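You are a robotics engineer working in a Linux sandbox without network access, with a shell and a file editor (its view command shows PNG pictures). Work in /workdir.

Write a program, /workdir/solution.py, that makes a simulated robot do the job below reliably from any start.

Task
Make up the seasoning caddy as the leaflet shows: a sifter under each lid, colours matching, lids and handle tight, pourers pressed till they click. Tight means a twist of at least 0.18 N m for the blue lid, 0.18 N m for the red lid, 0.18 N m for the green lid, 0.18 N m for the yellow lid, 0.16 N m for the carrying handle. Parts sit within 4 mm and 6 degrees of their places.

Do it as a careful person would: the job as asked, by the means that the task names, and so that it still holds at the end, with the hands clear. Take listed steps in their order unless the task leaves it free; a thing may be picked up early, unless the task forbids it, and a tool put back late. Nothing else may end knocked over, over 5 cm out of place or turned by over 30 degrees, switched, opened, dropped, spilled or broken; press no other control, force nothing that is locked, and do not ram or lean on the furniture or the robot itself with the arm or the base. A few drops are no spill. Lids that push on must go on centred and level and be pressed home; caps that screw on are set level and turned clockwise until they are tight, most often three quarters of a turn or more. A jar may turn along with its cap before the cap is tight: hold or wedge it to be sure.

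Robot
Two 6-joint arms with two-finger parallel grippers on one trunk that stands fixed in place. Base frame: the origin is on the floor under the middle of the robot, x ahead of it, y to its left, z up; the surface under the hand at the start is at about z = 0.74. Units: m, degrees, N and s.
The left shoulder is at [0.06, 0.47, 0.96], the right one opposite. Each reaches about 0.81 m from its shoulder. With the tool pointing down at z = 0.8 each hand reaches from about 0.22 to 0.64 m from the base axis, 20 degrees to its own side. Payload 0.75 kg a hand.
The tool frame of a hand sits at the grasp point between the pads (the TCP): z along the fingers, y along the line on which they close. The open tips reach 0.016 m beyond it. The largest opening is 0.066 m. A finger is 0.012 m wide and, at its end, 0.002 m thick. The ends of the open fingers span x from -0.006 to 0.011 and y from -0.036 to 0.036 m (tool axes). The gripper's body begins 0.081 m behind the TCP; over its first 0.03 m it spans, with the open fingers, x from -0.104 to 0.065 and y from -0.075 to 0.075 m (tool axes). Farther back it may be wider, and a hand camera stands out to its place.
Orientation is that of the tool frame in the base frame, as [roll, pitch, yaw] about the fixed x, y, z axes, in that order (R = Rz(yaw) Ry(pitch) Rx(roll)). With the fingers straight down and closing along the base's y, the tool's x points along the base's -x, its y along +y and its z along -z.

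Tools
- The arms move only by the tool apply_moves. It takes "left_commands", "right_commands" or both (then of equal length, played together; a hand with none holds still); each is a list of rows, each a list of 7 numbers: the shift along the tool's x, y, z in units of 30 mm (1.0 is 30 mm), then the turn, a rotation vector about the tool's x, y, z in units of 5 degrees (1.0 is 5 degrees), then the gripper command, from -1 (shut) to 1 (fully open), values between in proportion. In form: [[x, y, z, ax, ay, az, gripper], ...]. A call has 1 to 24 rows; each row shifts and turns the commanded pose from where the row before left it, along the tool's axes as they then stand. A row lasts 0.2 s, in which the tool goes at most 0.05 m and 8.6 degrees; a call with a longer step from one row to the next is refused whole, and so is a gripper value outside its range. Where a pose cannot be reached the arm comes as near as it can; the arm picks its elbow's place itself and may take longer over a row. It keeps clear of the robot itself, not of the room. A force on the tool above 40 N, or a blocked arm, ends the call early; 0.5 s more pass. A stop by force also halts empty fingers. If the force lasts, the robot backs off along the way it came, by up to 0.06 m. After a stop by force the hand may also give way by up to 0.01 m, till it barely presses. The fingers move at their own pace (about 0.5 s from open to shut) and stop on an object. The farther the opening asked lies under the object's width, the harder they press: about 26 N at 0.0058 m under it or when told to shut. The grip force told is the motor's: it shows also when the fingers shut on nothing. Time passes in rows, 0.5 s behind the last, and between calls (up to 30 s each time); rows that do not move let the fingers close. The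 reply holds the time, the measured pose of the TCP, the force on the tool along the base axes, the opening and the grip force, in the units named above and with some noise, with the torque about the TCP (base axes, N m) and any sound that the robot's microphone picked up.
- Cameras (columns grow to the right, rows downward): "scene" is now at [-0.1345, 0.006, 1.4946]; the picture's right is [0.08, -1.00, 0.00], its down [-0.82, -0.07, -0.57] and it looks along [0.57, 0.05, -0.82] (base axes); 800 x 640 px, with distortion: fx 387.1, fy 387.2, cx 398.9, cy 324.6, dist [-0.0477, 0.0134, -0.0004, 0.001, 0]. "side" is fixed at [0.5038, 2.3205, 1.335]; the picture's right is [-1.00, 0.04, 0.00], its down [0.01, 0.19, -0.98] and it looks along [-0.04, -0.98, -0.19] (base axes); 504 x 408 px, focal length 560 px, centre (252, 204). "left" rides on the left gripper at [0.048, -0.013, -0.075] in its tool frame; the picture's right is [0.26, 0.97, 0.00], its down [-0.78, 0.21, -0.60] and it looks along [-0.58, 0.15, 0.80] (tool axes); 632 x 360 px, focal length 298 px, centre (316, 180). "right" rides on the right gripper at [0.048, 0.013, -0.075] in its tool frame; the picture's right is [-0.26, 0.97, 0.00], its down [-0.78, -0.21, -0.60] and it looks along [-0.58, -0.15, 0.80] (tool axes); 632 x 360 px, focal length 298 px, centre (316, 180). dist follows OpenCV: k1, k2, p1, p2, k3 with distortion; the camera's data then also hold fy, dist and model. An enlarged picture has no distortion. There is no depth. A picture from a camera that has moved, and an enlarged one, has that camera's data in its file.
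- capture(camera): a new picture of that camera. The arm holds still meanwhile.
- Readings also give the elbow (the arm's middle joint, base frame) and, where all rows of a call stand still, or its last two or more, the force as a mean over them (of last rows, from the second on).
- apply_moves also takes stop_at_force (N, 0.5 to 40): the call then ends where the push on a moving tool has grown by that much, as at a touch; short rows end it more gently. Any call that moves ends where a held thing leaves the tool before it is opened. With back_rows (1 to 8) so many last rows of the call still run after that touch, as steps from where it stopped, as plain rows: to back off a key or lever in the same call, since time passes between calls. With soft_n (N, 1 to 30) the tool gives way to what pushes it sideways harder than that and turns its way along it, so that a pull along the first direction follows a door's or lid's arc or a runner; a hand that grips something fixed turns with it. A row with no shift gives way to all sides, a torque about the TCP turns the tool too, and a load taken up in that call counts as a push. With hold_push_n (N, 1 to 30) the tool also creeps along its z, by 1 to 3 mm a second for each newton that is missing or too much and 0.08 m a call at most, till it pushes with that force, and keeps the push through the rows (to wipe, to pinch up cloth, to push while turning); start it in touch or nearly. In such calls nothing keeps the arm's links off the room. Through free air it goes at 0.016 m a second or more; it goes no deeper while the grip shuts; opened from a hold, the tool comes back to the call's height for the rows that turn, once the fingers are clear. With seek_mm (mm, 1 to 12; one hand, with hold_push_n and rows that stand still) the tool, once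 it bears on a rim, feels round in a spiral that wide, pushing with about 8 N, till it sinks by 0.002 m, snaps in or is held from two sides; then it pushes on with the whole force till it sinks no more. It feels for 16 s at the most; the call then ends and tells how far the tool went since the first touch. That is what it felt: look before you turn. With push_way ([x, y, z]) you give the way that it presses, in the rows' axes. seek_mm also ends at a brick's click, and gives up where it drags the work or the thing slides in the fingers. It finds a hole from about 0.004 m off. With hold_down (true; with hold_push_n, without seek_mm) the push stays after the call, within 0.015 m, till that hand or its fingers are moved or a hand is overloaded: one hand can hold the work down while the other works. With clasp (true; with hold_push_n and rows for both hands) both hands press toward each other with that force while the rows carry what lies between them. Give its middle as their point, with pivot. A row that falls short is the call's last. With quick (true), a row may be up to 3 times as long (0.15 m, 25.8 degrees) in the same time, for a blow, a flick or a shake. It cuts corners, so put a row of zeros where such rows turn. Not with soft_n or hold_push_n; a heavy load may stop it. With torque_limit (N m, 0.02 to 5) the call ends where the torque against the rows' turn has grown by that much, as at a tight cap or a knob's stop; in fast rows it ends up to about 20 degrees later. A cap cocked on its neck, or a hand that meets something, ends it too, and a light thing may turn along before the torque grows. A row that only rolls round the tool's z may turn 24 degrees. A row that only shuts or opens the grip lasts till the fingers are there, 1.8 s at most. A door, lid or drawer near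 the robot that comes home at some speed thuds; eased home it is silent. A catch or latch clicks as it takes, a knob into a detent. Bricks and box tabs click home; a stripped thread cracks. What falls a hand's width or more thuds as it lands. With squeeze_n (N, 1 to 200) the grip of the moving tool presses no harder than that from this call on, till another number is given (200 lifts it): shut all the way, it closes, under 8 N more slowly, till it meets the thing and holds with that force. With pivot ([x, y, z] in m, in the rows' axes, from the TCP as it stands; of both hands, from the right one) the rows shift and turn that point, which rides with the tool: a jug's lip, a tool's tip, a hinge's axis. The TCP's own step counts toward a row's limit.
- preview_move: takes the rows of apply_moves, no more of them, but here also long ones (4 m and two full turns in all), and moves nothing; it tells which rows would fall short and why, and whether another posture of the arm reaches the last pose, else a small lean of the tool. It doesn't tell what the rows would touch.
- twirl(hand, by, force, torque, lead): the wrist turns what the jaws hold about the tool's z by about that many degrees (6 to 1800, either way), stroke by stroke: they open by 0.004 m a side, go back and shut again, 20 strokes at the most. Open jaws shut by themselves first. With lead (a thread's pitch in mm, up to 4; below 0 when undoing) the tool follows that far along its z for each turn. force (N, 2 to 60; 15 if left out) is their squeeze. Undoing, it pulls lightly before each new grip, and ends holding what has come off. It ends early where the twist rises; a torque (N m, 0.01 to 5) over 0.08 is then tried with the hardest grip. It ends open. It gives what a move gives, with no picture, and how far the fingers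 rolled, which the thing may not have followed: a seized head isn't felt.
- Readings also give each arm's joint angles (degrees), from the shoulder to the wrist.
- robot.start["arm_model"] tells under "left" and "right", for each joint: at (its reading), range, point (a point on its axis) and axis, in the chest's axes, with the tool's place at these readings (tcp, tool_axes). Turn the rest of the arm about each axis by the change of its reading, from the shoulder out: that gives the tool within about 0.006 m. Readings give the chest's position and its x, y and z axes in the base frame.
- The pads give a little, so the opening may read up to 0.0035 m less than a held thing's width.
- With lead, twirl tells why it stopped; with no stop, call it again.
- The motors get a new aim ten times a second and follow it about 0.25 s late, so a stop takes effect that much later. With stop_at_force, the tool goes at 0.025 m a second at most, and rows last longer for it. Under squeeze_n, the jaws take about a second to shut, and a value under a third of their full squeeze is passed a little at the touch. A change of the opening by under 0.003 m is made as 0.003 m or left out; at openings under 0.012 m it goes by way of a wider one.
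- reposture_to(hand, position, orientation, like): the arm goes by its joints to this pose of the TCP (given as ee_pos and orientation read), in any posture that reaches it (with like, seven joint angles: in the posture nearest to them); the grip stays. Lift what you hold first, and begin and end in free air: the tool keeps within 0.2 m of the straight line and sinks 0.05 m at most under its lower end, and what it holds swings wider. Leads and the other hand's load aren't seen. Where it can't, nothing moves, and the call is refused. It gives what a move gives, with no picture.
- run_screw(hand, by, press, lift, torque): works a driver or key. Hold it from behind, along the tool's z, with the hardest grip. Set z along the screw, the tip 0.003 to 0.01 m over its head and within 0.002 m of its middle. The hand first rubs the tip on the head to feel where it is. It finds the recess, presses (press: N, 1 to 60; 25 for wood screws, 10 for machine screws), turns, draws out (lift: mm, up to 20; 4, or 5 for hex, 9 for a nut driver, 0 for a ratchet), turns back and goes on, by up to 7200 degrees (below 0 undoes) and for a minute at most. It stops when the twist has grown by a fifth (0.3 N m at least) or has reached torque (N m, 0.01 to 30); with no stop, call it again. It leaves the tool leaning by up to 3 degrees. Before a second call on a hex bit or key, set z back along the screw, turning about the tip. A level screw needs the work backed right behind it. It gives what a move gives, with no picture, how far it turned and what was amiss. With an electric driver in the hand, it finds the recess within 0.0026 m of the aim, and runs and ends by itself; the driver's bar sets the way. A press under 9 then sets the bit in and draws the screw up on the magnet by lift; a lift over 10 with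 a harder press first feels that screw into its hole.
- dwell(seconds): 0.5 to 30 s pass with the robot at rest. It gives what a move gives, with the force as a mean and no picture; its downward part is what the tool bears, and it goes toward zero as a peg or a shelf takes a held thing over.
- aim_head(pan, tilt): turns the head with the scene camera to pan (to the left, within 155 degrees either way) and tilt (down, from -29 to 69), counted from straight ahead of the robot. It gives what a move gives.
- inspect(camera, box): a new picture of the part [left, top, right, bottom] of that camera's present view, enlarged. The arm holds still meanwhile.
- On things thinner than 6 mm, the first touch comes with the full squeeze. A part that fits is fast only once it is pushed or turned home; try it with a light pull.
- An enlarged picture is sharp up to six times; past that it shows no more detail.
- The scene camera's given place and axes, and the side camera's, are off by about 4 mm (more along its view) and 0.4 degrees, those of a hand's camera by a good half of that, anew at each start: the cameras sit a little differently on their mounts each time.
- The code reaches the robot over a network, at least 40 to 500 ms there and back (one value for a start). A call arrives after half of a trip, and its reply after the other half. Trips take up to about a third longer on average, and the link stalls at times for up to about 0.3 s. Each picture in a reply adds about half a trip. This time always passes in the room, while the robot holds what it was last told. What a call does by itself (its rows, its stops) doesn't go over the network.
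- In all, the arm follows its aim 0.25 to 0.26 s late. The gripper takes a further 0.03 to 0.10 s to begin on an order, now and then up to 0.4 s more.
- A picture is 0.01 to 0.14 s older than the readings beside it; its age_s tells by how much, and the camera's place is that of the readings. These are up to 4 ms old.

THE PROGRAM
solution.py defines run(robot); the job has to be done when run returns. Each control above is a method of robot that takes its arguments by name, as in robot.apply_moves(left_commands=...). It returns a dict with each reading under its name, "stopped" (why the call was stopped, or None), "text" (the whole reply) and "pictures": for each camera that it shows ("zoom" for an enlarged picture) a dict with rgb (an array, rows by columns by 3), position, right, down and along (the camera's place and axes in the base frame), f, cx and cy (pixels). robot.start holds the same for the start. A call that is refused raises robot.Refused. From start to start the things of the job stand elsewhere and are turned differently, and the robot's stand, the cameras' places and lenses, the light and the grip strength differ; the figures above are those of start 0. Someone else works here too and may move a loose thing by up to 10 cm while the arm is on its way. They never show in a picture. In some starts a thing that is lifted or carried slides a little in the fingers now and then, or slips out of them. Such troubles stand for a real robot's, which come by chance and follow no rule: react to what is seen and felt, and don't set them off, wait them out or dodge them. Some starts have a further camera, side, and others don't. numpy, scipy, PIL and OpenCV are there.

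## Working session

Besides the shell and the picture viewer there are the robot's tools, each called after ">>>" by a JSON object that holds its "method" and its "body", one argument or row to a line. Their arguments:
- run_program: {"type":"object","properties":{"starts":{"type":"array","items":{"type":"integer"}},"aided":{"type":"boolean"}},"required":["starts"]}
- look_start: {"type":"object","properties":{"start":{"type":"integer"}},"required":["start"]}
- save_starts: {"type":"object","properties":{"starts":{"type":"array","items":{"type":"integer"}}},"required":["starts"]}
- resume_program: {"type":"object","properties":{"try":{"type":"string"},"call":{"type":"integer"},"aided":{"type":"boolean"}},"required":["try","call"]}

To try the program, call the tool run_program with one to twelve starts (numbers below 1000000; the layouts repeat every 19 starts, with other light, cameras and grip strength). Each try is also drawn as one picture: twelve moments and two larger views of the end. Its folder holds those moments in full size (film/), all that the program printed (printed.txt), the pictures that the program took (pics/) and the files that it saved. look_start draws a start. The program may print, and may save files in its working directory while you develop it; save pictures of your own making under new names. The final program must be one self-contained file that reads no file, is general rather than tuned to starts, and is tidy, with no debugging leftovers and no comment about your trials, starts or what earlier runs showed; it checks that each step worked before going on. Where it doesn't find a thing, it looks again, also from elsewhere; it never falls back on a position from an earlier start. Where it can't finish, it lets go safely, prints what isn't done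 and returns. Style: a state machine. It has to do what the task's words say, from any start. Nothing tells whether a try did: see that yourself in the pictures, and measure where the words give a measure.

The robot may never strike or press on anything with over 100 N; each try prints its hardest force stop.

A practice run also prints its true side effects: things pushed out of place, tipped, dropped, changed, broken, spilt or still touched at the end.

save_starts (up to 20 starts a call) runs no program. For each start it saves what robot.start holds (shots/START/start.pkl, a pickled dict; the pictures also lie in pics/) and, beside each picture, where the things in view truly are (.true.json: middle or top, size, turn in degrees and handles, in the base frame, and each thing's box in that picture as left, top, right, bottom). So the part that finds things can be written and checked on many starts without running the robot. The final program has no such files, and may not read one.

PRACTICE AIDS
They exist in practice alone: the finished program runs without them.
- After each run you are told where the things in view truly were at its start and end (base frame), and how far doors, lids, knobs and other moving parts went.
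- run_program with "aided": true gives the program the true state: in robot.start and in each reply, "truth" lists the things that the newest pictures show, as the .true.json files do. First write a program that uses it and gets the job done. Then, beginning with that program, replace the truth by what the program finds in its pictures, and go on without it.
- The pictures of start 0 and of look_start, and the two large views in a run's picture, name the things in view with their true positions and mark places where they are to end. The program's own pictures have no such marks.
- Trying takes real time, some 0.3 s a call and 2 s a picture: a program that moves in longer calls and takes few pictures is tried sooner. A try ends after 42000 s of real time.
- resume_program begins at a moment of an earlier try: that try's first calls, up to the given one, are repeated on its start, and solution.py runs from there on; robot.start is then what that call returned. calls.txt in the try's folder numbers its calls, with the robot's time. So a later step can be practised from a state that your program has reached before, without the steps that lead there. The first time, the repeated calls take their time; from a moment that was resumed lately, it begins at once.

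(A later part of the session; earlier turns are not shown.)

```bash
cd /workdir && cat src/60_plan* src/70_eye*
```

```text
# ---------------------------------------------------------------- planning

# How a part is gripped: at which heights along it, how far the fingertips reach past its axis there,
# and at which angles in degrees between the fingers and that axis. The best choices come first.
Grip = namedtuple("Grip", "heights overlap angles")
GRIPS = {
    "jar": Grip((0.043,), 0.008, (20, 30, 40, 10, 0)),
    "cruet": Grip((0.062,), 0.008, (20, 30, 40, 10, 0)),
    "holder": Grip((0.045,), 0.008, (20, 30, 40, 10, 0)),
    "sifter": Grip((0.007,), 0.0035, (0, 10, 20, 30, 40, -20, -35)),
    "lid": Grip((0.014, 0.0175), 0.008, (0, 10, 20, 30, 40, -20, -35)),
    "pourer": Grip((0.016,), 0.005, (30, 45, 20, 55, 65, 75, 90, -45, -55, -65)),
    "handle": Grip((0.133,), 0.008, (-70, -60, -80, -90, -100, 0, 10)),
}
# Further grips that serve to move a part to another spot.
RELAY_GRIPS = GRIPS | {"handle": Grip((0.09, 0.11, 0.06, 0.035), 0.004, (90, 75, 105, 60, 120, -90, -75, -105, -60, -120))}
# A fallen part is gripped near its middle, at whatever angle lets the hand turn it up again.
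FALLEN_GRIPS = {kind: Grip((height,), 0.006, (45, 30, 60, 15, -45, -30, -60, 75, 90, -75, 105, -105, 120, -120, 135, -135))
                for kind, height in {"jar": 0.037, "cruet": 0.045, "holder": 0.033, "lid": 0.012}.items()}
JAR_HOLD = Grip((0.027, 0.024), 0.007, (50, 57, 64))
TURNS = {"lid": Grip((0.014,), 0.008, (0, 10, 20, 30)), "handle": Grip((0.134,), 0.008, (0, 10, 20))}
PRESS = Grip((0.022,), 0.0, (0, 10, 20, 30))
TIGHTEN = Grip((0.016, 0.018), 0.007, (20, 30, 40, 50))
# Walls beside the caddy's wells that the fingers can pinch: middle, direction and thickness.
Wall = namedtuple("Wall", "x y yaw width")
WALLS = [Wall(x, -0.038, 90 * DEG, 0.0236) for x in (0.0, -0.072, 0.072)] + [Wall(0.05, 0.0656, 0.0, 0.0188)]
# Where both hands reach all of the caddy: near the robot, lengthwise, its jars toward the right hand.
WORK_POSE, WORK_LEEWAY = np.array([0.38, 0.08, -8 * DEG]), np.array([0.025, 0.025, 6 * DEG])

Grasp = namedtuple("Grasp", "height overlap angle")
Stance = namedtuple("Stance", "cost hand grasp p R q opening")


def grasps(grip):
    return [Grasp(height, grip.overlap, angle * DEG) for height in grip.heights for angle in grip.angles]


def grasp_point(part, grasp, R):
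    """Where the TCP lies when the tool, with the axes R, grips the part so."""
    return part.at(grasp.height) - R @ [FINGER_X, 0, TIP - grasp.overlap]


def clearance(part, stance):
    """How far a hand must rise from a stance for its fingertips to be well over the part."""
    return part.rings()[..., 2].max() + 0.018 - (stance.p + TIP * stance.R[:, 2])[2]


def grasp_axes(part, grasp, spin):
    frame = np.eye(3) if part.upright else rot_z(bearing(part.axis)) @ rot_y(np.pi / 2)
    return between(frame[:, 2], part.axis) @ frame @ hand_axes(spin, grasp.angle)


def strain(q):
    """What speaks against a posture: an arm near its stretch, and a wrist near its limits."""
    limits = np.r_[q[2] - 45 * DEG, q[4] - 22 * DEG, 112 * DEG - q[4], 70 * DEG - abs(q[3]), 140 * DEG - abs(q[5])]
    return np.maximum(-limits, 0) @ [0.15, 0.15, 0.1, 0.02, 0.02] / DEG


def crowding(relief, points, margins=(0.012, 0.008, 0.006, 0.004, 0.002), costs=(0, 0.3, 0.8, 2, 6)):
    """What speaks against having these points where they are; infinite if they touch something."""
    return next((cost for margin, cost in zip(margins, costs) if relief.clears(points, margin)), np.inf)


def finger_crowding(relief, point, points):
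    """The crowding of fingers that grip at a point. Where there is no other way, they may brush a tray's rim."""
    past = relief.past_rim(point, points)
    cost = crowding(relief, points) if past < 0 else np.inf
    if cost == np.inf and -0.006 < past < RIM / 2 and points[:, 2].min() > TRAY_FLOOR + 0.002:
        return 12 + 1000 * past + crowding(relief, np.maximum(points, (-1, -1, Tray.LEVEL + 0.002)))
    return cost


def stance_at(hand, relief, part, grasp, R, rise, near=WRIST_DOWN):
    """The stance in which a hand with the axes R grips a part and can rise straight up; None if it cannot."""
    p, R = hand.placing(part.p, R, part.axis) if hand.held else (grasp_point(part, grasp, R), R)
    q = hand.solve(p, R, near, 2 * DEG)
    top = None if q is None else hand.solve(p + rise * UP, R, q, 0.5 * DEG)
    if top is None:
        return None
    cost = strain(q) + crowding(relief, hand.body(q) - 0.005 * UP, (0.024, 0.016, 0.01), (0, 0.5, 2))
    cost += 3 * sum(alike(R, axes) for axes in hand.mishaps)
    width = width_at(part, grasp.height)
    best = (np.inf, None)
    for gap, penalty in ((0.016, 0), (0.011, 0.6), (0.007, 2)):
        if cost + penalty < best[0]:
            points = p + fingers(width + gap) @ R.T + 0.001 * UP
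            best = min(best, (cost + penalty + finger_crowding(relief, part.at(grasp.height), points), width + gap),
                       key=lambda option: option[0])
    return Stance(best[0], hand, grasp, p, R, q, best[1]) if best[1] else None


def stances(hand, relief, part, grasp, rise, step=10 * DEG):
    """The stances for a grasp all round a part, best first."""
    key, found = (hand, part, grasp, rise, step), []
    if key in relief.stances:
        return relief.stances[key]
    for spin in np.arange(0, 2 * np.pi, step):
        R = grasp_axes(part, grasp, spin)
        # Fingers that close level, or nearly, keep a lying part from rolling away.
        roll = abs(np.arcsin(R[2, 1]))
        stance = roll < 35 * DEG and (part.upright or R[2, 2] < 0) and stance_at(hand, relief, part, grasp, R, rise)
        if stance:
            found.append(stance._replace(cost=stance.cost + 4 * roll + 0.2 * abs(stance.q[5])))
    return relief.stances.setdefault(key, sorted(found, key=lambda stance: stance.cost))


def awkwardness(grip, grasp):
    """What speaks against a grasp wherever it is made: how far down it stands among the grip's choices."""
    return 0.4 * grip.angles.index(round(grasp.angle / DEG)) + 0.8 * grip.heights.index(grasp.height)


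def plan_pick(hands, relief, part, grip):
    """Stances in which to take hold of a part, best first."""
    found = [stance._replace(cost=stance.cost + awkwardness(grip, grasp))
             for hand in hands for grasp in grasps(grip) for stance in stances(hand, relief, part, grasp, 0.04)[:2]]
    return sorted(found, key=lambda stance: stance.cost)


def relay_grip(part):
    return (RELAY_GRIPS | FALLEN_GRIPS if part.fallen else RELAY_GRIPS)[part.kind]


def plan_transfer(hands, relief, part, target, grip):
    """The cost and the pair of stances that best pick a part up and set it down as target; or None."""
    best = (np.inf, None, None)
    for pick in plan_pick(hands, relief, part, grip):
        for place in stances(pick.hand, relief, target, pick.grasp, 0.035)[:4] if pick.cost < best[0] else []:
            cost = pick.cost + place.cost + 0.2 * norm(place.q - pick.q)
            best = min(best, (cost, pick, place), key=lambda option: option[0])
    return best if best[1] else None


def free_spots(world, relief, part, toward, lying=False):
    """The part set down on bare, flat places, those nearest to a point first; as it usually rests, or else lying."""
    front, yaws = world.edge.p[0] + 0.05, np.arange(0, 360, 60) * DEG
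    floor = world.floor(level_grid((front, -0.5), (0.6, 0.7), TABLE, 0.04).reshape(-1, 3))
    floor = floor[floor[:, 2] < TOP]
    rooms = {z: relief.bare_room(z + 0.001) for z in (TABLE, TRAY_FLOOR)}
    for point in floor[np.argsort(norm(floor - at_height(toward, TABLE)))]:
        for spot in [part.laid(point, axis) for axis in heading(yaws)] if lying else \
                resting_poses(Part(part.kind, part.colour), point, yaws):
            core = np.linspace(spot.p, spot.at(spot.height), 8)
            if rooms[point[2]][relief.cells(core)].min() > part.radius + 0.018 and core[:, 0].min() > front - 0.001:
                yield spot


def plan_relay(world, hands, relief, part, target, lying=False):
    """The cost and the stances of a transfer to a spot from which a hand can seat the part, and that spot; or None.

    A fallen part that cannot be stood up at once is first laid so that it can.
    """
    options, grip = [], relay_grip(part)
    for giver in hands:
        toward = np.array([0.38, (giver.shoulder[1] + target.p[1]) / 2])
        spots = free_spots(world, relief, part, toward, lying) if plan_pick([giver], relief, part, grip) else []
        for spot in itertools.islice(spots, 30):
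            if lying:
                second = plan_transfer([giver], relief, spot, spot.laid(world.floor(spot.mark), UP), grip)
            else:
                second = plan_transfer(hands, relief, spot, target, GRIPS[part.kind])
            first = second and plan_transfer([giver], relief, part, spot, grip)
            if first:
                options.append((first[0] + second[0] + 3 * norm(spot.p - part.p), *first[1:], spot))
    if not options and part.fallen and not lying:
        return plan_relay(world, hands, relief, part, target, lying=True)
    return min(options, key=lambda option: option[0], default=None)


def sweeps(hand, relief, part, grasp, step):
    """Runs of stances in which a hand turns an upright part clockwise, by a step from each to the next."""
    runs = []
    for spin in np.arange(0, -4 * np.pi, -step):
        last = runs[-1][-1].q if runs and runs[-1] else WRIST_DOWN
        stance = stance_at(hand, relief, part, grasp, grasp_axes(part, grasp, spin), 0.025, last)
        if stance and runs and (not runs[-1] or np.abs(stance.q - last).max() < 3 * step):
            runs[-1].append(stance)
        else:
            runs.append([])
    return [run for run in runs if len(run) > 1]


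def swept(run):
    """The angle through which a run of stances turns."""
    return sum(norm(rot_vector(b.R @ a.R.T)) for a, b in itertools.pairwise(run))


def plan_stroke(hands, relief, part):
    """The longest easy run of stances that turns a part clockwise; or None."""
    best = (0.0, None)
    for hand, grasp in itertools.product(hands, grasps(TURNS[part.kind])):
        for run in sweeps(hand, relief, part, grasp, 7.5 * DEG):
            worth = (len(run) - 1) / (4 + np.mean([stance.cost for stance in run]))
            best = max(best, (worth, run), key=lambda option: option[0])
    return best[1]


def gap_between(a, b, opening_a, opening_b):
    """The least distance between two hands in these stances."""
    first, second = (s.hand.points(s.q, opening) for s, opening in ((a, opening_a), (b, opening_b)))
    return cKDTree(first).query(second, distance_upper_bound=0.05)[0].min()


def plan_tightening(hands, relief, jar, lid):
    """A stance that holds a jar, a short run of stances in which the other hand turns its lid, and the cost."""
    best = (np.inf, None, None)
    width = 2 * jar.radius
    for holder, turner in itertools.permutations(hands):
        holds = [stance for grasp in grasps(JAR_HOLD) for stance in stances(holder, relief, jar, grasp, 0.055, 4 * DEG)[:8]]
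        runs = [run[k:k + 5] for grasp in grasps(TIGHTEN) if holds
                for run in sweeps(turner, relief, lid, grasp, 5 * DEG) for k in range(len(run) - 4)]
        runs = {(run[0].grasp, round(run[0].q[5], 3)): run for run in runs}.values()
        pairs = [(hold.cost + awkwardness(JAR_HOLD, hold.grasp) + awkwardness(TIGHTEN, run[0].grasp)
                  + np.mean([stance.cost for stance in run]), hold, run) for hold in holds for run in runs]
        for cost, hold, run in sorted(pairs, key=lambda pair: pair[0]):
            if cost >= best[0]:
                break
            if unit(hold.R[:2, 2]) @ unit(run[2].R[:2, 2]) < -0.7:
                gap = min(gap_between(hold, stance, width, stance.opening) for stance in run[::2])
                cost += 400 * max(0.015 - gap, 0) if gap > 0.0065 else np.inf
                best = min(best, (cost, hold, run), key=lambda option: option[0])
    return best if best[1] else None


def raised(hand, q, z):
    """Joint readings with the TCP lifted to this height, drawn toward the shoulder as far as that needs."""
    p, R = hand.pose(q)
    outward = heading(q[0])
    options = (hand.solve(at_height(p, z) - back * outward, R, q) for back in np.arange(0, 0.2, 0.005))
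    return q if z <= p[2] else next((found for found in options if found is not None), None)


def viewpoint(relief, stance, point, height):
    """Joint readings at least this high over a stance from which the camera sees a point well; or None."""
    hand, lean = stance.hand, rot_vector(between(-UP, stance.R[:, 2]))
    for less, z, share in itertools.product((0, 0.4, 0.8), height + np.arange(0, 0.12, 0.012), (1.0, 0.6, 0.0)):
        p, R = stance.p + z * UP, rot(-less * lean) @ stance.R
        # The point is to show midway between the fingers, and not beyond their tips.
        x, y, _ = (point - p) @ R
        shift = np.linalg.lstsq(R[:2, :2].T, [share * max(x + 0.008, 0), y], rcond=0.2)[0]
        q = hand.solve(p + np.r_[shift, 0], R, stance.q)
        if q is not None and hand.frames(q, point) and relief.clears(hand.points(q, OPEN), 0.008, 0.008):
            return q
    return None


def plan_lookouts(world, hand, aside):
    """Spots all over a hand's half of the table, each with joint readings from which its camera sees it aslant.

    As far as the arm allows, the line of sight is turned by the angle aside from the way to the spot.
    """
    relief, (lens, axes) = Relief(world), hand.mount()
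    for y, x in itertools.product(-hand.side * np.array([0.0, 0.2, 0.4, 0.6]), (0.32, 0.56)):
        spot = np.array([x, y + world.caddy.p[1] / 2, TABLE])
        for way, tilt in itertools.product(aside + np.array([0, -40, 40, -80, 80, -120, 120]) * DEG, (10 * DEG, 0)):
            R = hand_axes(bearing(spot - hand.shoulder) + way, tilt)
            q = hand.solve(spot - 0.34 * R @ axes @ unit([0, -0.15, 1]) - R @ lens, R, margin=5 * DEG)
            if q is not None and relief.clears(hand.points(q, OPEN), 0.03, 0.03):
                yield spot, q
                break


def plan_route(hand, relief, start, end, opening, others=None):
    """Joint readings to pass, up, across and down, that keep a hand and its load clear of things; or None."""
    tree = None if others is None else cKDTree(others)

    def gap(points):
        return np.inf if tree is None else tree.query(points, distance_upper_bound=0.05)[0].min()

    def passable(a, b, margin, above):
        count = int(max(norm(hand.pose(a)[0] - hand.pose(b)[0]) / 0.012, np.abs(a - b).max() / (5 * DEG))) + 2
        for q in np.linspace(a, b, count)[1:-1]:
            points = hand.points(q, opening)
            if not relief.clears(points, margin, above) or gap(points) < least_gap:
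                return False
            if hand.held and hand.held.kind in ("jar", "cruet", "holder") and not hand.held.fallen:
                if hand.carried(hand.pose(q)).axis[2] < np.cos(14 * DEG):
                    return False
        return True

    least_gap = min(0.03, *(0.8 * gap(hand.points(q, opening)) for q in (start, end)))
    low, high = sorted(hand.pose(q)[0][2] for q in (start, end))
    for z in np.arange(low, max(high, 1.1), 0.025):
        a, b = raised(hand, start, z), raised(hand, end, z)
        if a is not None and b is not None and passable(a, b, 0.016, 0.015):
            if passable(start, a, 0.002, 0.0) and passable(b, end, 0.002, 0.0):
                return [start, a, b, end]
    return None


def work_cost(world, x, y, yaw):
    """What speaks against working on the caddy at these poses: distance from WORK_POSE, and overhang."""
    off = np.stack([x - WORK_POSE[0], y - WORK_POSE[1], wrap(yaw - WORK_POSE[2])], -1) / WORK_LEEWAY
    front = x - np.abs(np.cos(yaw)) * Caddy.HALF[0] - np.abs(np.sin(yaw)) * Caddy.HALF[1]
    return np.sum(off * off, -1) + (np.maximum(world.edge.p[0] - front, 0) / 0.025) ** 4


def plan_slide(world):
    """Poses through which the caddy slides to where it is best worked on; None if it stands well enough."""
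    here = world.caddy.state
    if work_cost(world, *here) < 1.5:
        return None
    steps = np.array([0.01, 0.01, 5 * DEG])
    counts = np.array([41, 41, 72])
    index = np.indices(counts).reshape(3, -1).T
    poses = here + (index - counts // 2) * steps
    rim = np.array([row[0] for row in rectangle_edges(Caddy.HALF, 0.015)] + list(box(*zip(-Caddy.HALF, Caddy.HALF), (0, 0), 1)))
    relief = Relief(world, caddy=False)
    bare = relief.bare_room(TABLE + 0.002)
    room = np.empty(len(poses))
    for k, yaw in enumerate(poses[:counts[2], 2]):
        room[k::counts[2]] = bare[relief.cells(poses[k::counts[2], None] + rim @ rot_z(yaw).T)].min(1)
    room = np.minimum(room, poses[:, 0] - world.edge.p[0] - 0.06)
    toll = 1 + 8 * np.exp(-np.maximum(room, -0.01) / 0.005)
    start = np.ravel_multi_index(counts // 2, counts)
    usable = room >= min(0.003, room[start] - 0.002)
    links = []
    for move in itertools.product((-1, 0, 1), repeat=3):
        a = np.nonzero(usable)[0]
        to = index[a] + move
        b = np.ravel_multi_index(to.T, counts, mode=("clip", "clip", "wrap"))
        keep = usable[b] & (a != b)
        links.append(((toll[a] + toll[b])[keep] * norm(move * steps * [1, 1, 0.13]), a[keep], b[keep]))
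    length, a, b = (np.concatenate(column) for column in zip(*links))
    way, before = csgraph.dijkstra(csr_matrix((length, (a, b)), (len(poses),) * 2), indices=start, return_predecessors=True)
    cost = work_cost(world, *poses.T) + 200 * np.maximum(0.02 - room, 0)
    goal = np.argmin(cost + 3 * way)
    if cost[start] < cost[goal] + 1.5:
        return None
    path = [goal]
    while path[-1] != start:
        path.append(before[path[-1]])
    path = poses[path[::-1]]
    path[:, 2] = np.unwrap(path[:, 2])
    path[1:-1] = (path[:-2] + path[1:-1] + path[2:]) / 3
    return [Caddy(*pose) for pose in path]


def pinch_pose(caddy, wall, flip, angle):
    R = hand_axes(caddy.yaw + wall.yaw + flip, angle)
    return caddy.at(wall.x, wall.y, -0.003) - R @ [FINGER_X, 0, TIP - 0.0055], R


def plan_pinch(world, hands, path):
    """The hand and the pinch that take the caddy farthest along a path, and how many of its poses that is."""
    around, loaded = Relief(world, caddy=False), Relief(world)
    best = (0.0, None, None, 0)
    for hand, wall, flip, angle in itertools.product(hands, WALLS, (0, np.pi), np.array([0, 12, 24, 36]) * DEG):
        qs = []
        for caddy in path:
            p, R = pinch_pose(caddy, wall, flip, angle)
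            q = hand.solve(p, R, qs[-1] if qs else WRIST_DOWN, 2 * DEG)
            if q is None or hand.solve(p + 0.04 * UP, R, q) is None or not around.clears(hand.body(q), 0.016, 0.008):
                break
            qs.append(q)
        if len(qs) > min(3, len(path) - 1) and loaded.clears(hand.points(qs[0], wall.width + 0.016) + 0.012 * UP, 0.004):
            worth = len(qs) / (4 + 50 * np.hypot(wall.x, wall.y) + 3 * angle + np.mean([strain(q) for q in qs]))
            best = max(best, (worth, hand, (wall, flip, angle), len(qs)), key=lambda option: option[0])
    return best[1:]


# ---------------------------------------------------------------- the scene camera

WORK_AREA = np.array([0.47, 0.07])
SIDES = {"left": 1, "right": -1}
USUAL_SIDE = {"jar": "left", "cruet": "left", "pourer": "left", "holder": "left",
              "sifter": "right", "lid": "right", "handle": "right"}


def turned(kind, x, y, degrees):
    return [kind(x, y, angle * DEG) for angle in degrees]


def follow_caddy(world, view, covering=()):
    """Brings the caddy's pose up to date from a view, if that shows enough of it. False if it is not made out."""
    last, clear = world.caddy, view.without([*world.parts(), *covering])
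    if last.in_sight(clear) < 50:
        return True
    world.caddy, share_here = fit_board(clear, last)
    if share_here > 0.65:
        return True
    world.caddy = search_caddy(view.without(covering), last.p, 0.13, last.yaw + np.arange(-60, 61, 2) * DEG)[0]
    moved, share = fit_board(view.without([*world.parts(), *covering]), world.caddy, (0.008, 0.006, 0.004, 0.002, 0.001))
    world.caddy = moved if share > 0.65 else last
    return share > 0.65 or share_here > 0.45


def follow_stack(world, view, site):
    """Brings the place of the parts at a site up to date, as far as a view shows one of them."""
    for k in range(len(world.stack(site))):
        part, *above = world.stack(site)[k:]
        clear = view.without([*above, *world.before(part, view.p)])
        found = fit_part([clear], part, np.diag([0.001, 0.001, 0.0005]), np.zeros((3, 3)))[0]
        if found.match(clear) > 0.45:
            world.align(site, found.p)


def refind(world, view, part, reach, doubt=False):
    """A resting part as a view shows it, within reach of where it was; or None. In doubt, it may have fallen over."""
    view, floor = view.without(world.before(part, view.p)), world.floor_round(part.mark, 0.018)
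    found = refine_resting(view, part, reach, np.arange(-3, 4) * (2 if part.kind == "handle" else 10) * DEG)
    if part.kind == "pourer" or part.fallen:
        # From one side their ways of resting look much alike, so each view judges that anew.
        found = likeliest(view, [found, find_resting(view, part, floor)])
    elif doubt:
        standing = Fallen(part.kind, part.colour, found.p, found.axis)
        fallen = find_resting(view, standing, floor) or standing
        if fallen.axis @ found.axis < np.cos(20 * DEG) and fallen.evidence(view) > max(standing.evidence(view) + 3, AMPLE):
            found = fallen
    return found if found.plainness(view) > PLAIN else None


def find_missing(world, view, parts, around, reach):
    """Looks for these missing parts on the floor round a point, and notes those that the view shows."""
    view = view.without(world.parts())
    view.hide(world.leaflet.edges(view.p)[0][0], 3)
    floor = world.floor_round(around, reach)
    floor = floor[world.edge.local(floor)[:, 0] > -0.01]
    if not any(part.fallen for part in parts):
        view.hide(world.caddy.place(box(*zip(-Caddy.HALF, Caddy.HALF), (TABLE - TOP, 0), 1)), 2)
        floor = floor[world.caddy.outside(floor) > 0.005]
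    for part in parts:
        for other in world.loose:
            floor = floor[~other.holds(floor + 0.008 * UP, BULK[other.kind], 0.008)]
        fits = [find_resting(view, part, floor)]
        if part.kind == "handle":
            fits.append(fit_part([view], part.posed(world.sleeve().p), 0.003 * np.eye(3), np.diag([2, 2, 0]) * DEG,
                                 (0.005, 0.003, 0.002, 0.001))[0])
        found = likeliest(view, fits)
        if found and found.match(view) > SURE[part.kind] and (found.evidence(view) > AMPLE or not part.fallen):
            found.hide_in(view)
            world.loose.append(found)


class Eye:
    """The scene camera, set right by its first view of the caddy."""

    def __init__(self, robot):
        self.robot = robot
        self.wide = self.pose = self.gain = None

    def tile(self, xs, ys, zs=(TABLE, TABLE)):
        """An enlarged view of a box."""
        pixels = self.wide.project(box(xs, ys, zs, 1))
        frame = [*np.maximum(pixels.min(0), 0), *np.minimum(pixels.max(0), self.wide.size)]
        picture = self.robot.inspect(camera="scene", box=[float(v) for v in frame])["pictures"]["zoom"]
        return View(picture, self.pose, self.gain)

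    def middle(self, y):
        return self.tile((0.2, 0.76), (y - 0.22, y + 0.22))

    def beside(self, y):
        return self.tile((0.25, 0.7), (y - 0.21, y + 0.21), (TABLE, TABLE + 0.06))

    def find_caddy(self):
        for pan in (8, -10, 26):
            self.robot.aim_head(pan=pan, tilt=50)
            picture = self.robot.capture(camera="scene")["pictures"]["scene"]
            self.pose, self.wide = None, View(picture, gain=ROOM_GREY / np.median(picture["rgb"].reshape(-1, 3), 0))
            caddy = search_caddy(self.wide, WORK_AREA, 0.25, np.arange(0, 360, 3) * DEG)[0]
            self.gain = BAMBOO / caddy.colour(self.wide)
            view = self.middle(caddy.p[1])
            caddy = fit_board(view, caddy, (0.008, 0.006, 0.004, 0.002))[0]
            view, _, share = register(view, caddy)
            if share > 0.7:
                self.pose = view.p, view.R
                self.wide = View(picture, self.pose, self.gain)
                return caddy
        raise Trouble("the caddy is nowhere to be seen")

    def first_survey(self):
        """Finds the caddy, the trays, the leaflet and the table's edge."""
        world = World(self.find_caddy())
        for side, sign in SIDES.items():
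            y = world.caddy.p[1] + 0.31 * sign
            view = self.beside(y)
            world.trays[side] = fit_board(view, search(view, turned(Tray, 0.48, y, range(-8, 9, 2)), 0.09, 0.005, 2)[0])[0]
        x, y = np.mean([tray.p[:2] for tray in world.trays.values()], 0)
        leaflet = search(self.wide, turned(Leaflet, x + 0.2, y, range(-12, 13, 2)), (0.12, 0.15), 0.007)[0]
        world.leaflet = fit_board(self.wide, leaflet, (0.008, 0.005))[0]
        world.edge = search(self.wide, turned(TableEdge, x - 0.22, y, np.arange(-3, 3.1, 0.5)), (0.06, 0), 0.003)[0]
        return world

    def areas(self, world, sides):
        """Views of the table on these sides of the caddy and in the middle, each with the point that it is aimed at."""
        y = np.mean([tray.p[1] for tray in world.trays.values()])
        areas = {side: (self.beside(world.trays[side].p[1]), world.trays[side].p) for side in sides}
        areas["middle"] = self.middle(y), np.array([WORK_AREA[0], y])
        if not follow_caddy(world, areas["middle"][0]):
            raise Trouble("the caddy is not made out")
        for view, _ in areas.values():
            view.hide(world.edge.place(box((-0.2, 0), (-1, 1), (0, 0), 0.1)), 2)
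        return areas

    def survey(self, world, sides):
        """Brings the caddy and the loose parts on these sides of it up to date."""
        areas = self.areas(world, sides)
        for part in sorted(world.loose, key=lambda part: part.p[0]):
            view, centre = min(areas.values(), key=lambda area: abs(area[1][1] - part.p[1]))
            if abs(centre[1] - part.p[1]) < 0.21:
                world.loose.remove(part)
                hidden = part.in_sight(view.without(world.before(part, view.p))) < 0.5 * part.in_sight(view)
                found = part if hidden else refind(world, view, part, 0.006)
                world.loose += [found] if found else []
        for usual in (True, False):
            for side, (view, centre) in areas.items():
                parts = [part for part in world.missing if (USUAL_SIDE[part.kind] == side) == usual]
                find_missing(world, view, sorted(parts, key=lambda part: list(USUAL_SIDE).index(part.kind)), centre, 0.25)
```

```bash
cd /workdir && cat src/80_job*
```

```text
# ---------------------------------------------------------------- the job

PITCH = {"lid": 0.003, "handle": 0.00125}
# In N m: the twist that counts as tight, and what at least is allowed for the friction in the wrist.
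TIGHT, LEAST_IDLE_TWIST = 0.18, 0.15
# Downward pushes in N: to seat a part, to keep a jar from turning along, and to make a pourer click.
SEATING_PUSH = 4.0
SCREW_PUSHES = (9.0, 13.0)
PRESS_PUSHES = (0, 6, 12, 16, 19, 22, 24, 26, 28, 30, 32)
# Where a part is tried again when it has met the rim of its seat.
RETRY_OFFSETS = [np.zeros(3), np.zeros(3), *(0.0013 * heading(np.array([0, 180, 90, 270]) * DEG))]
# How far above its home a cap that has come tight may seem to stand; higher up, it has jammed on its thread.
HOME_TOLERANCE = 0.003
ATTEMPTS = 6


class Job:
    """The state machine. Each state is a method that does its work and returns the next state."""

    def __init__(self, robot):
        self.robot = robot
        self.hands = [Hand(robot, side) for side in SIDES]
        self.eye = Eye(robot)
        self.world = None
        self.steps = list(ASSEMBLY)
        self.source = self.stance = self.seen_near = None
        self.slides = self.searches = 0
        self.failures = Counter()

    def run(self, state):
        while state:
            try:
                state = state()
            except (Trouble, self.robot.Refused) as trouble:
                print(f"{self.doing()}: {trouble}")
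                self.failures[len(self.steps)] += 1
                state = self.recover

    def doing(self):
        return step_name(*self.steps[0]) if self.steps else "clearing the hands"

    # -- moves that mind the room

    def other(self, hand):
        return self.hands[hand is self.hands[0]]

    def carrier(self):
        return next(hand for hand in self.hands if hand.held)

    def upper_first(self):
        return sorted(self.hands, key=lambda hand: -hand.pose()[0][2])

    def travel(self, hand, q, opening=None):
        """Takes a hand over everything to these joint readings."""
        hand.opening = opening or hand.opening
        other = self.other(hand)
        route = None if q is None else plan_route(hand, Relief(self.world), hand.q, q, max(hand.opening, hand.width),
                                                  other.points(other.q, other.width))
        if route is None:
            raise Trouble(f"no free way for the {hand.name} hand")
        hand.run([q for a, b in itertools.pairwise(route) for q in joint_steps(a, b)])

    def hover(self, stance, point, height):
        """Takes the open hand at least this high over a stance, and returns its view of a point there."""
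        self.travel(stance.hand, viewpoint(Relief(self.world), stance, point, height), OPEN)
        return stance.hand.look()

    def descend(self, stance, p, R, height):
        """Takes a hand to this height over a pose near a stance, and straight down to that pose."""
        hand = stance.hand
        q = hand.solve(p, R, stance.q)
        self.travel(hand, q if q is None else raised(hand, q, p[2] + height), None if hand.held else stance.opening)
        hand.move(p + 0.02 * UP, R)
        hand.settle(p, R)

    def reach(self, stance, part):
        """Takes the open hand down round a part that lies a little off where a stance expects it."""
        self.descend(stance, grasp_point(part, stance.grasp, stance.R), stance.R, clearance(part, stance))

    def park(self, *hands):
        for hand in hands or self.upper_first():
            if not hand.parked():
                self.travel(hand, hand.rest)
                hand.restart(hand.rest)

    # -- looks at the caddy

    def see_caddy(self, hand, view):
        """Brings the caddy's pose up to date from a hand's view. Returns whether it has stayed where it was."""
        last, other = self.world.caddy, self.other(hand)
        covering = ([hand.carried()] if hand.held else []) + ([] if other.parked() else [other])
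        if not follow_caddy(self.world, view, covering):
            raise Trouble(f"the {hand.name} camera does not make out the caddy")
        return norm(self.world.caddy.p - last.p) + 0.15 * abs(wrap(self.world.caddy.yaw - last.yaw)) < 0.008

    def see_work(self, hand):
        """Looks at the part in a hand and at its seat. Returns whether both have stayed where they were."""
        view = hand.look()
        steady = [hand.see_load(view), self.see_caddy(hand, view)]
        follow_stack(self.world, view.without([hand.carried()]), self.steps[0][1])
        return all(steady)

    def see_seated(self, stance):
        """Hovers over a stance, and returns the part of the present step as the camera sees it on its seat; or None."""
        part, site = self.steps[0]
        top, seat = self.world.on_caddy(part.kind, site), SEATS[part.kind]
        view = self.hover(stance, top.mark, clearance(top, stance))
        if not self.see_caddy(stance.hand, view):
            raise Trouble("the caddy has moved")
        view = view.without(self.world.before(top, view.p))
        fits = [fit_part([view], self.world.seat(part, site, height), np.diag([0.0015, 0.0015, 0.003]),
                         np.diag([1, 1, 0]) * DEG, (0.004, 0.003, 0.002, 0.001, 0.001))[0]
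                for height in np.arange(seat.home, seat.rest + 0.007, 0.003)]
        found = max(fits, key=lambda fit: fit.plainness(view) - 5 * abs(fit.p[2] - top.p[2]))
        return found if found.plainness(view) > PLAIN else None

    def sight_top(self, stance):
        """Hovers over a stance, and returns the part of the present step upright where the camera sees it."""
        top = self.see_seated(stance)
        if top is None:
            raise Trouble("it is not seen on its seat")
        top = top.pointing(UP)
        self.world.fit(top, self.steps[0][1])
        return top

    def to_go(self, part):
        """How far the part of the present step stands above its home."""
        return part.p[2] - self.world.caddy.site(self.steps[0][1], SEATS[part.kind].home)[2]

    # -- states: getting ready

    def set_up(self):
        """Takes stock of the table, and calibrates each hand on the caddy."""
        for hand in self.hands:
            hand.swing(hand.rest)
            hand.restart(hand.rest)
        world = self.eye.first_survey()
        self.eye.survey(world, SIDES)
        for hand in self.hands:
            hand.calibrate(world.caddy)
        self.world = world
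        return self.survey

    def survey(self):
        self.park()
        if not self.steps:
            return self.finish
        part, site = self.steps[0]
        self.eye.survey(self.world, SIDES if self.world.missing else [USUAL_SIDE[part.kind]])
        return self.slide

    def slide(self):
        """Draws the caddy to where both hands can work on it."""
        part, site = self.steps[0]
        path = plan_slide(self.world) if self.slides < 8 else None
        hand, pinch, count = plan_pinch(self.world, self.hands, path) if path else (None, None, 0)
        if hand is None:
            return self.check if (part.kind, site) in self.world.fitted else self.fetch
        self.slides += 1
        wall = pinch[0]
        p, R = pinch_pose(path[0], *pinch)
        stance = Stance(0, hand, None, p, R, hand.solve(p, R), wall.width + 0.016)
        if not self.see_caddy(hand, self.hover(stance, p, 0.04)):
            raise Trouble("the caddy has moved")
        self.descend(stance, *pinch_pose(self.world.caddy, *pinch), 0.04)
        hand.close_on(wall.width)
        hand.run(hand.path([pinch_pose(caddy, *pinch) for caddy in path[1:count]]), free=False)
        hand.release(stance.opening)
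        self.world.caddy = path[count - 1]
        hand.rise(0.04)
        return self.survey

    # -- states: bringing a part

    def candidates(self):
        """The loose parts that would do for the present step."""
        wanted = self.steps[0][0]
        return [part for part in self.world.loose if (part.kind, part.colour) == (wanted.kind, wanted.colour)]

    def target(self):
        part, site = self.steps[0]
        return self.world.seat(part, site, SEATS[part.kind].rest)

    def search(self):
        """Looks all over the table for a part that has not been seen standing, and that may have fallen."""
        part = self.steps[0][0]
        for view, spot, reach in self.search_views():
            for wanted in (part, Fallen(part.kind, part.colour)):
                find_missing(self.world, view, [wanted], spot, reach)
                if self.candidates():
                    self.park()
                    return self.fetch
        raise Trouble("it is nowhere to be seen")

    def search_views(self):
        """Views with the spot and the reach to search in each: every other time the scene camera's, then the hands'."""
        self.searches += 1
        if self.searches % 2:
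            yield from ((view, spot, 0.25) for view, spot in self.eye.areas(self.world, SIDES).values())
        for hand in self.hands:
            for spot, q in plan_lookouts(self.world, hand, (self.searches % 3 - 1) * 60 * DEG):
                self.travel(hand, q, OPEN)
                yield hand.look(), spot, 0.16
            self.park()

    def fetch(self):
        """Picks the part up so that the same hand can seat it."""
        if not self.candidates():
            return self.search
        plans = [(plan_transfer(self.hands, Relief(self.world, [part]), part, self.target(), GRIPS[part.kind]), part)
                 for part in self.candidates() if not part.fallen]
        plans = [(*plan, part) for plan, part in plans if plan]
        if not plans:
            return self.relay
        _, stance, _, part = min(plans, key=lambda plan: plan[0])
        return self.place if self.pick(part, stance) else self.fetch

    def relay(self):
        """Moves the part to a spot from which a hand can seat it; stands it up again if it has fallen."""
        for part in self.candidates():
            plan = plan_relay(self.world, self.hands, Relief(self.world, [part]), part, self.target())
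            if plan:
                _, pick, drop, spot = plan
                if not self.pick(part, pick):
                    return self.fetch
                self.set_down(drop, spot)
                return self.survey
        raise Trouble("no hand can bring it")

    def pick(self, part, stance):
        """Takes a part up. False if, seen from near by, it lies so differently that it needs a new plan."""
        hand = stance.hand
        self.park(self.other(hand))
        view = self.hover(stance, part.mark, clearance(part, stance))
        self.world.loose.remove(part)
        found = refind(self.world, view, part, 0.009, doubt=self.failures[len(self.steps)] > 0)
        if found is None:
            raise Trouble(f"the {hand.name} camera does not see it where it was")
        if angle_between(part.axis, found.axis) > 8 * DEG and part is not self.seen_near:
            self.world.loose.append(found)
            self.seen_near = found
            return False
        stance = stance._replace(R=between(part.axis, found.axis) @ stance.R)
        self.reach(stance, found)
        p = grasp_point(found, stance.grasp, stance.R)
        if hand.pose()[0][2] > p[2] + 0.002:
            # A fingertip stands on a tray's rim, and comes off it as the fingers draw in.
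            hand.grip(width_at(part, stance.grasp.height) + 0.002)
            hand.settle(p, stance.R)
        hand.take(found, stance.grasp)
        self.source = found
        hand.rise(0.04)
        hand.check_load()
        return True

    def set_down(self, stance, part):
        """Sets what a hand holds down in the pose of this part, and lets go."""
        hand = stance.hand
        self.descend(stance, *hand.placing(part.p, stance.R, part.axis), 0.035)
        hand.release(stance.opening)
        self.world.loose.append(part)
        hand.rise(clearance(part, stance))

    def put_away(self, hand):
        """Sets what a hand holds down on a bare spot near by, or else where it came from."""
        relief = Relief(self.world)
        spots = itertools.islice(free_spots(self.world, relief, hand.held, (hand.pose()[0] + self.source.p) / 2), 40)
        options = [(stance, spot) for spot in [*spots, self.source] for stance in stances(hand, relief, spot, hand.grasp, 0.035)[:1]]
        if not options:
            raise Trouble(f"the {hand.name} hand finds no place for the {hand.held}")
        self.set_down(*min(options, key=lambda option: option[0].cost))

    def place(self):
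        """Sets the held part into its seat and lets go. Where it meets the rim, it is lifted and tried again."""
        hand, (part, site) = self.carrier(), self.steps[0]
        for offset in RETRY_OFFSETS:
            stance = self.line_up(hand)
            if self.insert(hand, stance.R, offset):
                break
        else:
            raise Trouble("it does not go into its seat")
        seated = hand.carried()
        hand.release(stance.opening)
        self.world.fit(part.posed(at_height(seated.mark, self.target().p[2])), site)
        hand.rise(clearance(seated, stance))
        self.stance = stance
        return self.check

    def over_seat(self, hand, near, height, offset=0):
        """The tool pose nearest to the axes `near` that holds the part upright at this height in or over its seat."""
        return hand.placing(self.world.seat(*self.steps[0], height).p + offset, near)

    def line_up(self, hand):
        """Holds the part just over its seat, and returns the stance in which to lower it."""
        entry = SEATS[hand.held.kind].entry
        for _ in range(5):
            options = stances(hand, Relief(self.world), self.target(), hand.grasp, 0.03)
            if not options:
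                raise Trouble(f"the {hand.name} hand cannot reach its seat")
            stance = min(options, key=lambda stance: stance.cost + 0.2 * norm(stance.q - hand.q))
            self.travel(hand, hand.solve(*self.over_seat(hand, stance.R, entry + 0.016), stance.q))
            if self.see_work(hand):
                hand.move(*self.over_seat(hand, stance.R, entry + 0.008))
                if self.see_work(hand):
                    return stance
        raise Trouble("things keep moving")

    def insert(self, hand, near, offset):
        """Lowers the held part into its seat. If it does not go in, lifts it again and returns False."""
        seat = SEATS[hand.held.kind]

        def pose(height):
            return self.over_seat(hand, near, height, offset)

        def is_down():
            part = hand.carried()
            return part.p[2] < self.target().p[2] + 0.4 * (seat.entry - seat.rest) and part.axis[2] > np.cos(8 * DEG)

        hand.settle(*pose(seat.entry + 0.004))
        above = pose(seat.entry + 0.014)
        hand.move(*pose(seat.rest - 0.002), step=0.005, free=False)
        if not is_down():
            hand.move(*pose(seat.rest - 0.002), force=-SEATING_PUSH * UP, free=False)
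            hand.ease()
        hand.see_load(hand.look())
        if is_down():
            return True
        hand.move(*above, free=False)
        return False

    def check(self):
        """Looks whether the part sits in its seat, if need be from several sides."""
        part, site = self.steps[0]
        found = None
        for stance in itertools.islice(self.viewing_stances(), 3):
            self.park(self.other(stance.hand))
            found, target = self.see_seated(stance) or found, self.target()
            if found and norm((found.p - target.p)[:2]) < 0.003 and found.p[2] < target.p[2] + 0.003 \
                    and found.axis[2] > np.cos(5 * DEG):
                self.world.fit(part.posed(at_height(found.p, min(found.p[2], target.p[2]))), site)
                self.world.align(site, found.mark)
                return {"lid": self.screw, "handle": self.screw, "pourer": self.press}.get(part.kind, self.step_done)
        del self.world.fitted[part.kind, site]
        self.world.loose += [found] if found else []
        raise Trouble("it does not sit in its seat")

    def viewing_stances(self):
        """The stance in which the part was set in, if the hand is still there; then others, each unlike those before."""
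        part, site = self.steps[0]
        used = [self.stance] if self.stance and not self.stance.hand.parked() else []
        yield from used
        for stance in plan_pick(self.hands, self.at_site(), self.world.on_caddy(part.kind, site), GRIPS[part.kind]):
            if not any(alike(stance.R, other.R) for other in used):
                used.append(stance)
                yield stance

    # -- states: fastening a part

    def at_site(self):
        """The relief without the parts at the present step's site."""
        return Relief(self.world, [key for key in self.world.fitted if key[1] == self.steps[0][1]])

    def screw(self):
        """Runs a lid or the handle down its thread. The handle comes tight so, as the caddy holds against it."""
        part, site = self.steps[0]
        run = plan_stroke(self.hands, self.at_site(), self.world.on_caddy(part.kind, site))
        if run is None:
            raise Trouble("no hand can turn it")
        self.park(self.other(run[0].hand))
        cap = self.sight_top(run[0])
        for push in SCREW_PUSHES:
            tight = self.turn(run, cap, push, feel=part.kind == "handle")
            cap = self.sight_top(run[0])
            if part.kind == "lid" and self.to_go(cap) < 0.002:
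                break
            if tight and self.to_go(cap) < HOME_TOLERANCE:
                return self.step_done
        if part.kind == "handle":
            raise Trouble("it does not come tight")
        return self.tighten

    def tighten(self):
        """One hand holds a jar while the other twists its lid tight."""
        site = self.steps[0][1]
        jar, lid = self.world.on_caddy("jar", site), self.world.on_caddy("lid", site)
        plan = plan_tightening(self.hands, self.at_site(), jar, lid)
        if plan is None:
            raise Trouble("the hands cannot both reach it")
        _, hold, run = plan
        holder, turner = hold.hand, run[0].hand
        self.park(turner)
        self.reach(hold, jar.posed(at_height(self.sight_top(hold).p, jar.p[2])))
        holder.close_on(width_at(jar, hold.grasp.height))
        holding = holder.q
        tight = self.turn(run, self.sight_top(run[0]), SEATING_PUSH, feel=True)
        self.park(turner)
        holder.run([holding], free=False)
        holder.release(hold.opening)
        holder.rise(clearance(lid, hold))
        if not tight or self.to_go(self.sight_top(hold)) > HOME_TOLERANCE:
            raise Trouble("it does not come tight")
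        return self.step_done

    def turn(self, run, cap, push, feel):
        """Turns a cap home, stroke by stroke, and takes the hand off. With feel, returns whether it came tight."""
        hand = run[0].hand
        self.reach(run[0], cap)
        hand.run(hand.path([(grasp_point(cap, stance.grasp, stance.R), stance.R) for stance in run[1:5]]))
        limit = max(hand.twist(), LEAST_IDLE_TWIST) + TIGHT if feel else None
        sinking, over = PITCH[cap.kind] * swept(run) / (2 * np.pi), 0
        for _ in np.arange(0, max(self.to_go(cap), 0) + (0.0015 if feel else 0.0005), sinking):
            over += hand.stroke(run, cap, push, limit)
            cap = cap.shifted(-np.clip(self.to_go(cap), 0, sinking) * UP)
            if over >= 2:
                break
        self.world.fit(cap, self.steps[0][1])
        hand.rise(clearance(cap, run[0]))
        return over >= 2

    def press(self):
        """Presses a pourer by its collar, with a fingertip on each side of its spout, till it clicks."""
        if any(hand.heard_click for hand in self.hands):
            return self.step_done
        part, site = self.steps[0]
        options = plan_pick(self.hands, self.at_site(), self.world.on_caddy(part.kind, site), PRESS)
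        if not options:
            raise Trouble("no hand can press it")
        stance = options[0]
        hand, R = stance.hand, stance.R
        self.park(self.other(hand))
        pourer = self.sight_top(stance)
        # Leaning fingers bear with a corner of their tips.
        p = grasp_point(pourer, stance.grasp, R) - 0.004 * min(stance.grasp.angle / (15 * DEG), 1) * R[:, 0]
        self.descend(stance._replace(opening=0.014), p + 0.004 * UP, R, 0.035)
        for push in PRESS_PUSHES:
            hand.run([hand.solve(p, R, stance.q)], force=-push * UP, free=False)
            if hand.heard_click:
                break
        hand.move(p + 0.01 * UP, R, free=False)
        hand.rise(0.025)
        if not hand.heard_click:
            raise Trouble("it does not click")
        self.sight_top(stance)
        return self.step_done

    def step_done(self):
        print(f"{self.doing()}: done")
        self.steps.pop(0)
        self.searches = 0
        for hand in self.hands:
            hand.mishaps, hand.heard_click = [], False
        return self.survey

    # -- states: trouble, and the end

    def recover(self):
        """Takes the hands off the work after a failure, and puts back what they hold."""
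        failures = self.failures[len(self.steps)]
        if failures > ATTEMPTS + 2:
            return self.give_up
        for hand in self.upper_first() if self.world else []:
            if hand.held and not hand.has_load():
                if norm((hand.carried().p - self.target().p)[:2]) < 0.02:
                    # It may have dropped into its seat, which is checked next.
                    self.world.fit(self.target(), self.steps[0][1])
                hand.held = None
            if not hand.parked():
                hand.mishaps.append(hand.pose()[1])
                hand.withdraw()
            if hand.held:
                self.put_away(hand)
            self.park(hand)
            hand.restart(hand.rest)
        if failures >= ATTEMPTS:
            return self.give_up
        return self.survey if self.world else self.set_up

    def give_up(self):
        """Lowers whatever a hand still holds onto what lies under it, lets go, and tells what is left."""
        for hand in self.hands:
            with contextlib.suppress(Trouble, self.robot.Refused):
                if hand.held:
                    points = hand.points(hand.q, hand.width)
                    hand.move(hand.pose()[0] - np.min(points[:, 2] - Relief(self.world).under(points, 0.002)) * UP, step=0.012)
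                    hand.held = None
                if not hand.parked():
                    hand.withdraw()
        print("Not done:", ", ".join(step_name(*step) for step in self.steps) or "clearing the hands")

    def finish(self):
        print("The caddy is made up.")


def run(robot):
    job = Job(robot)
    job.run(job.set_up)
```

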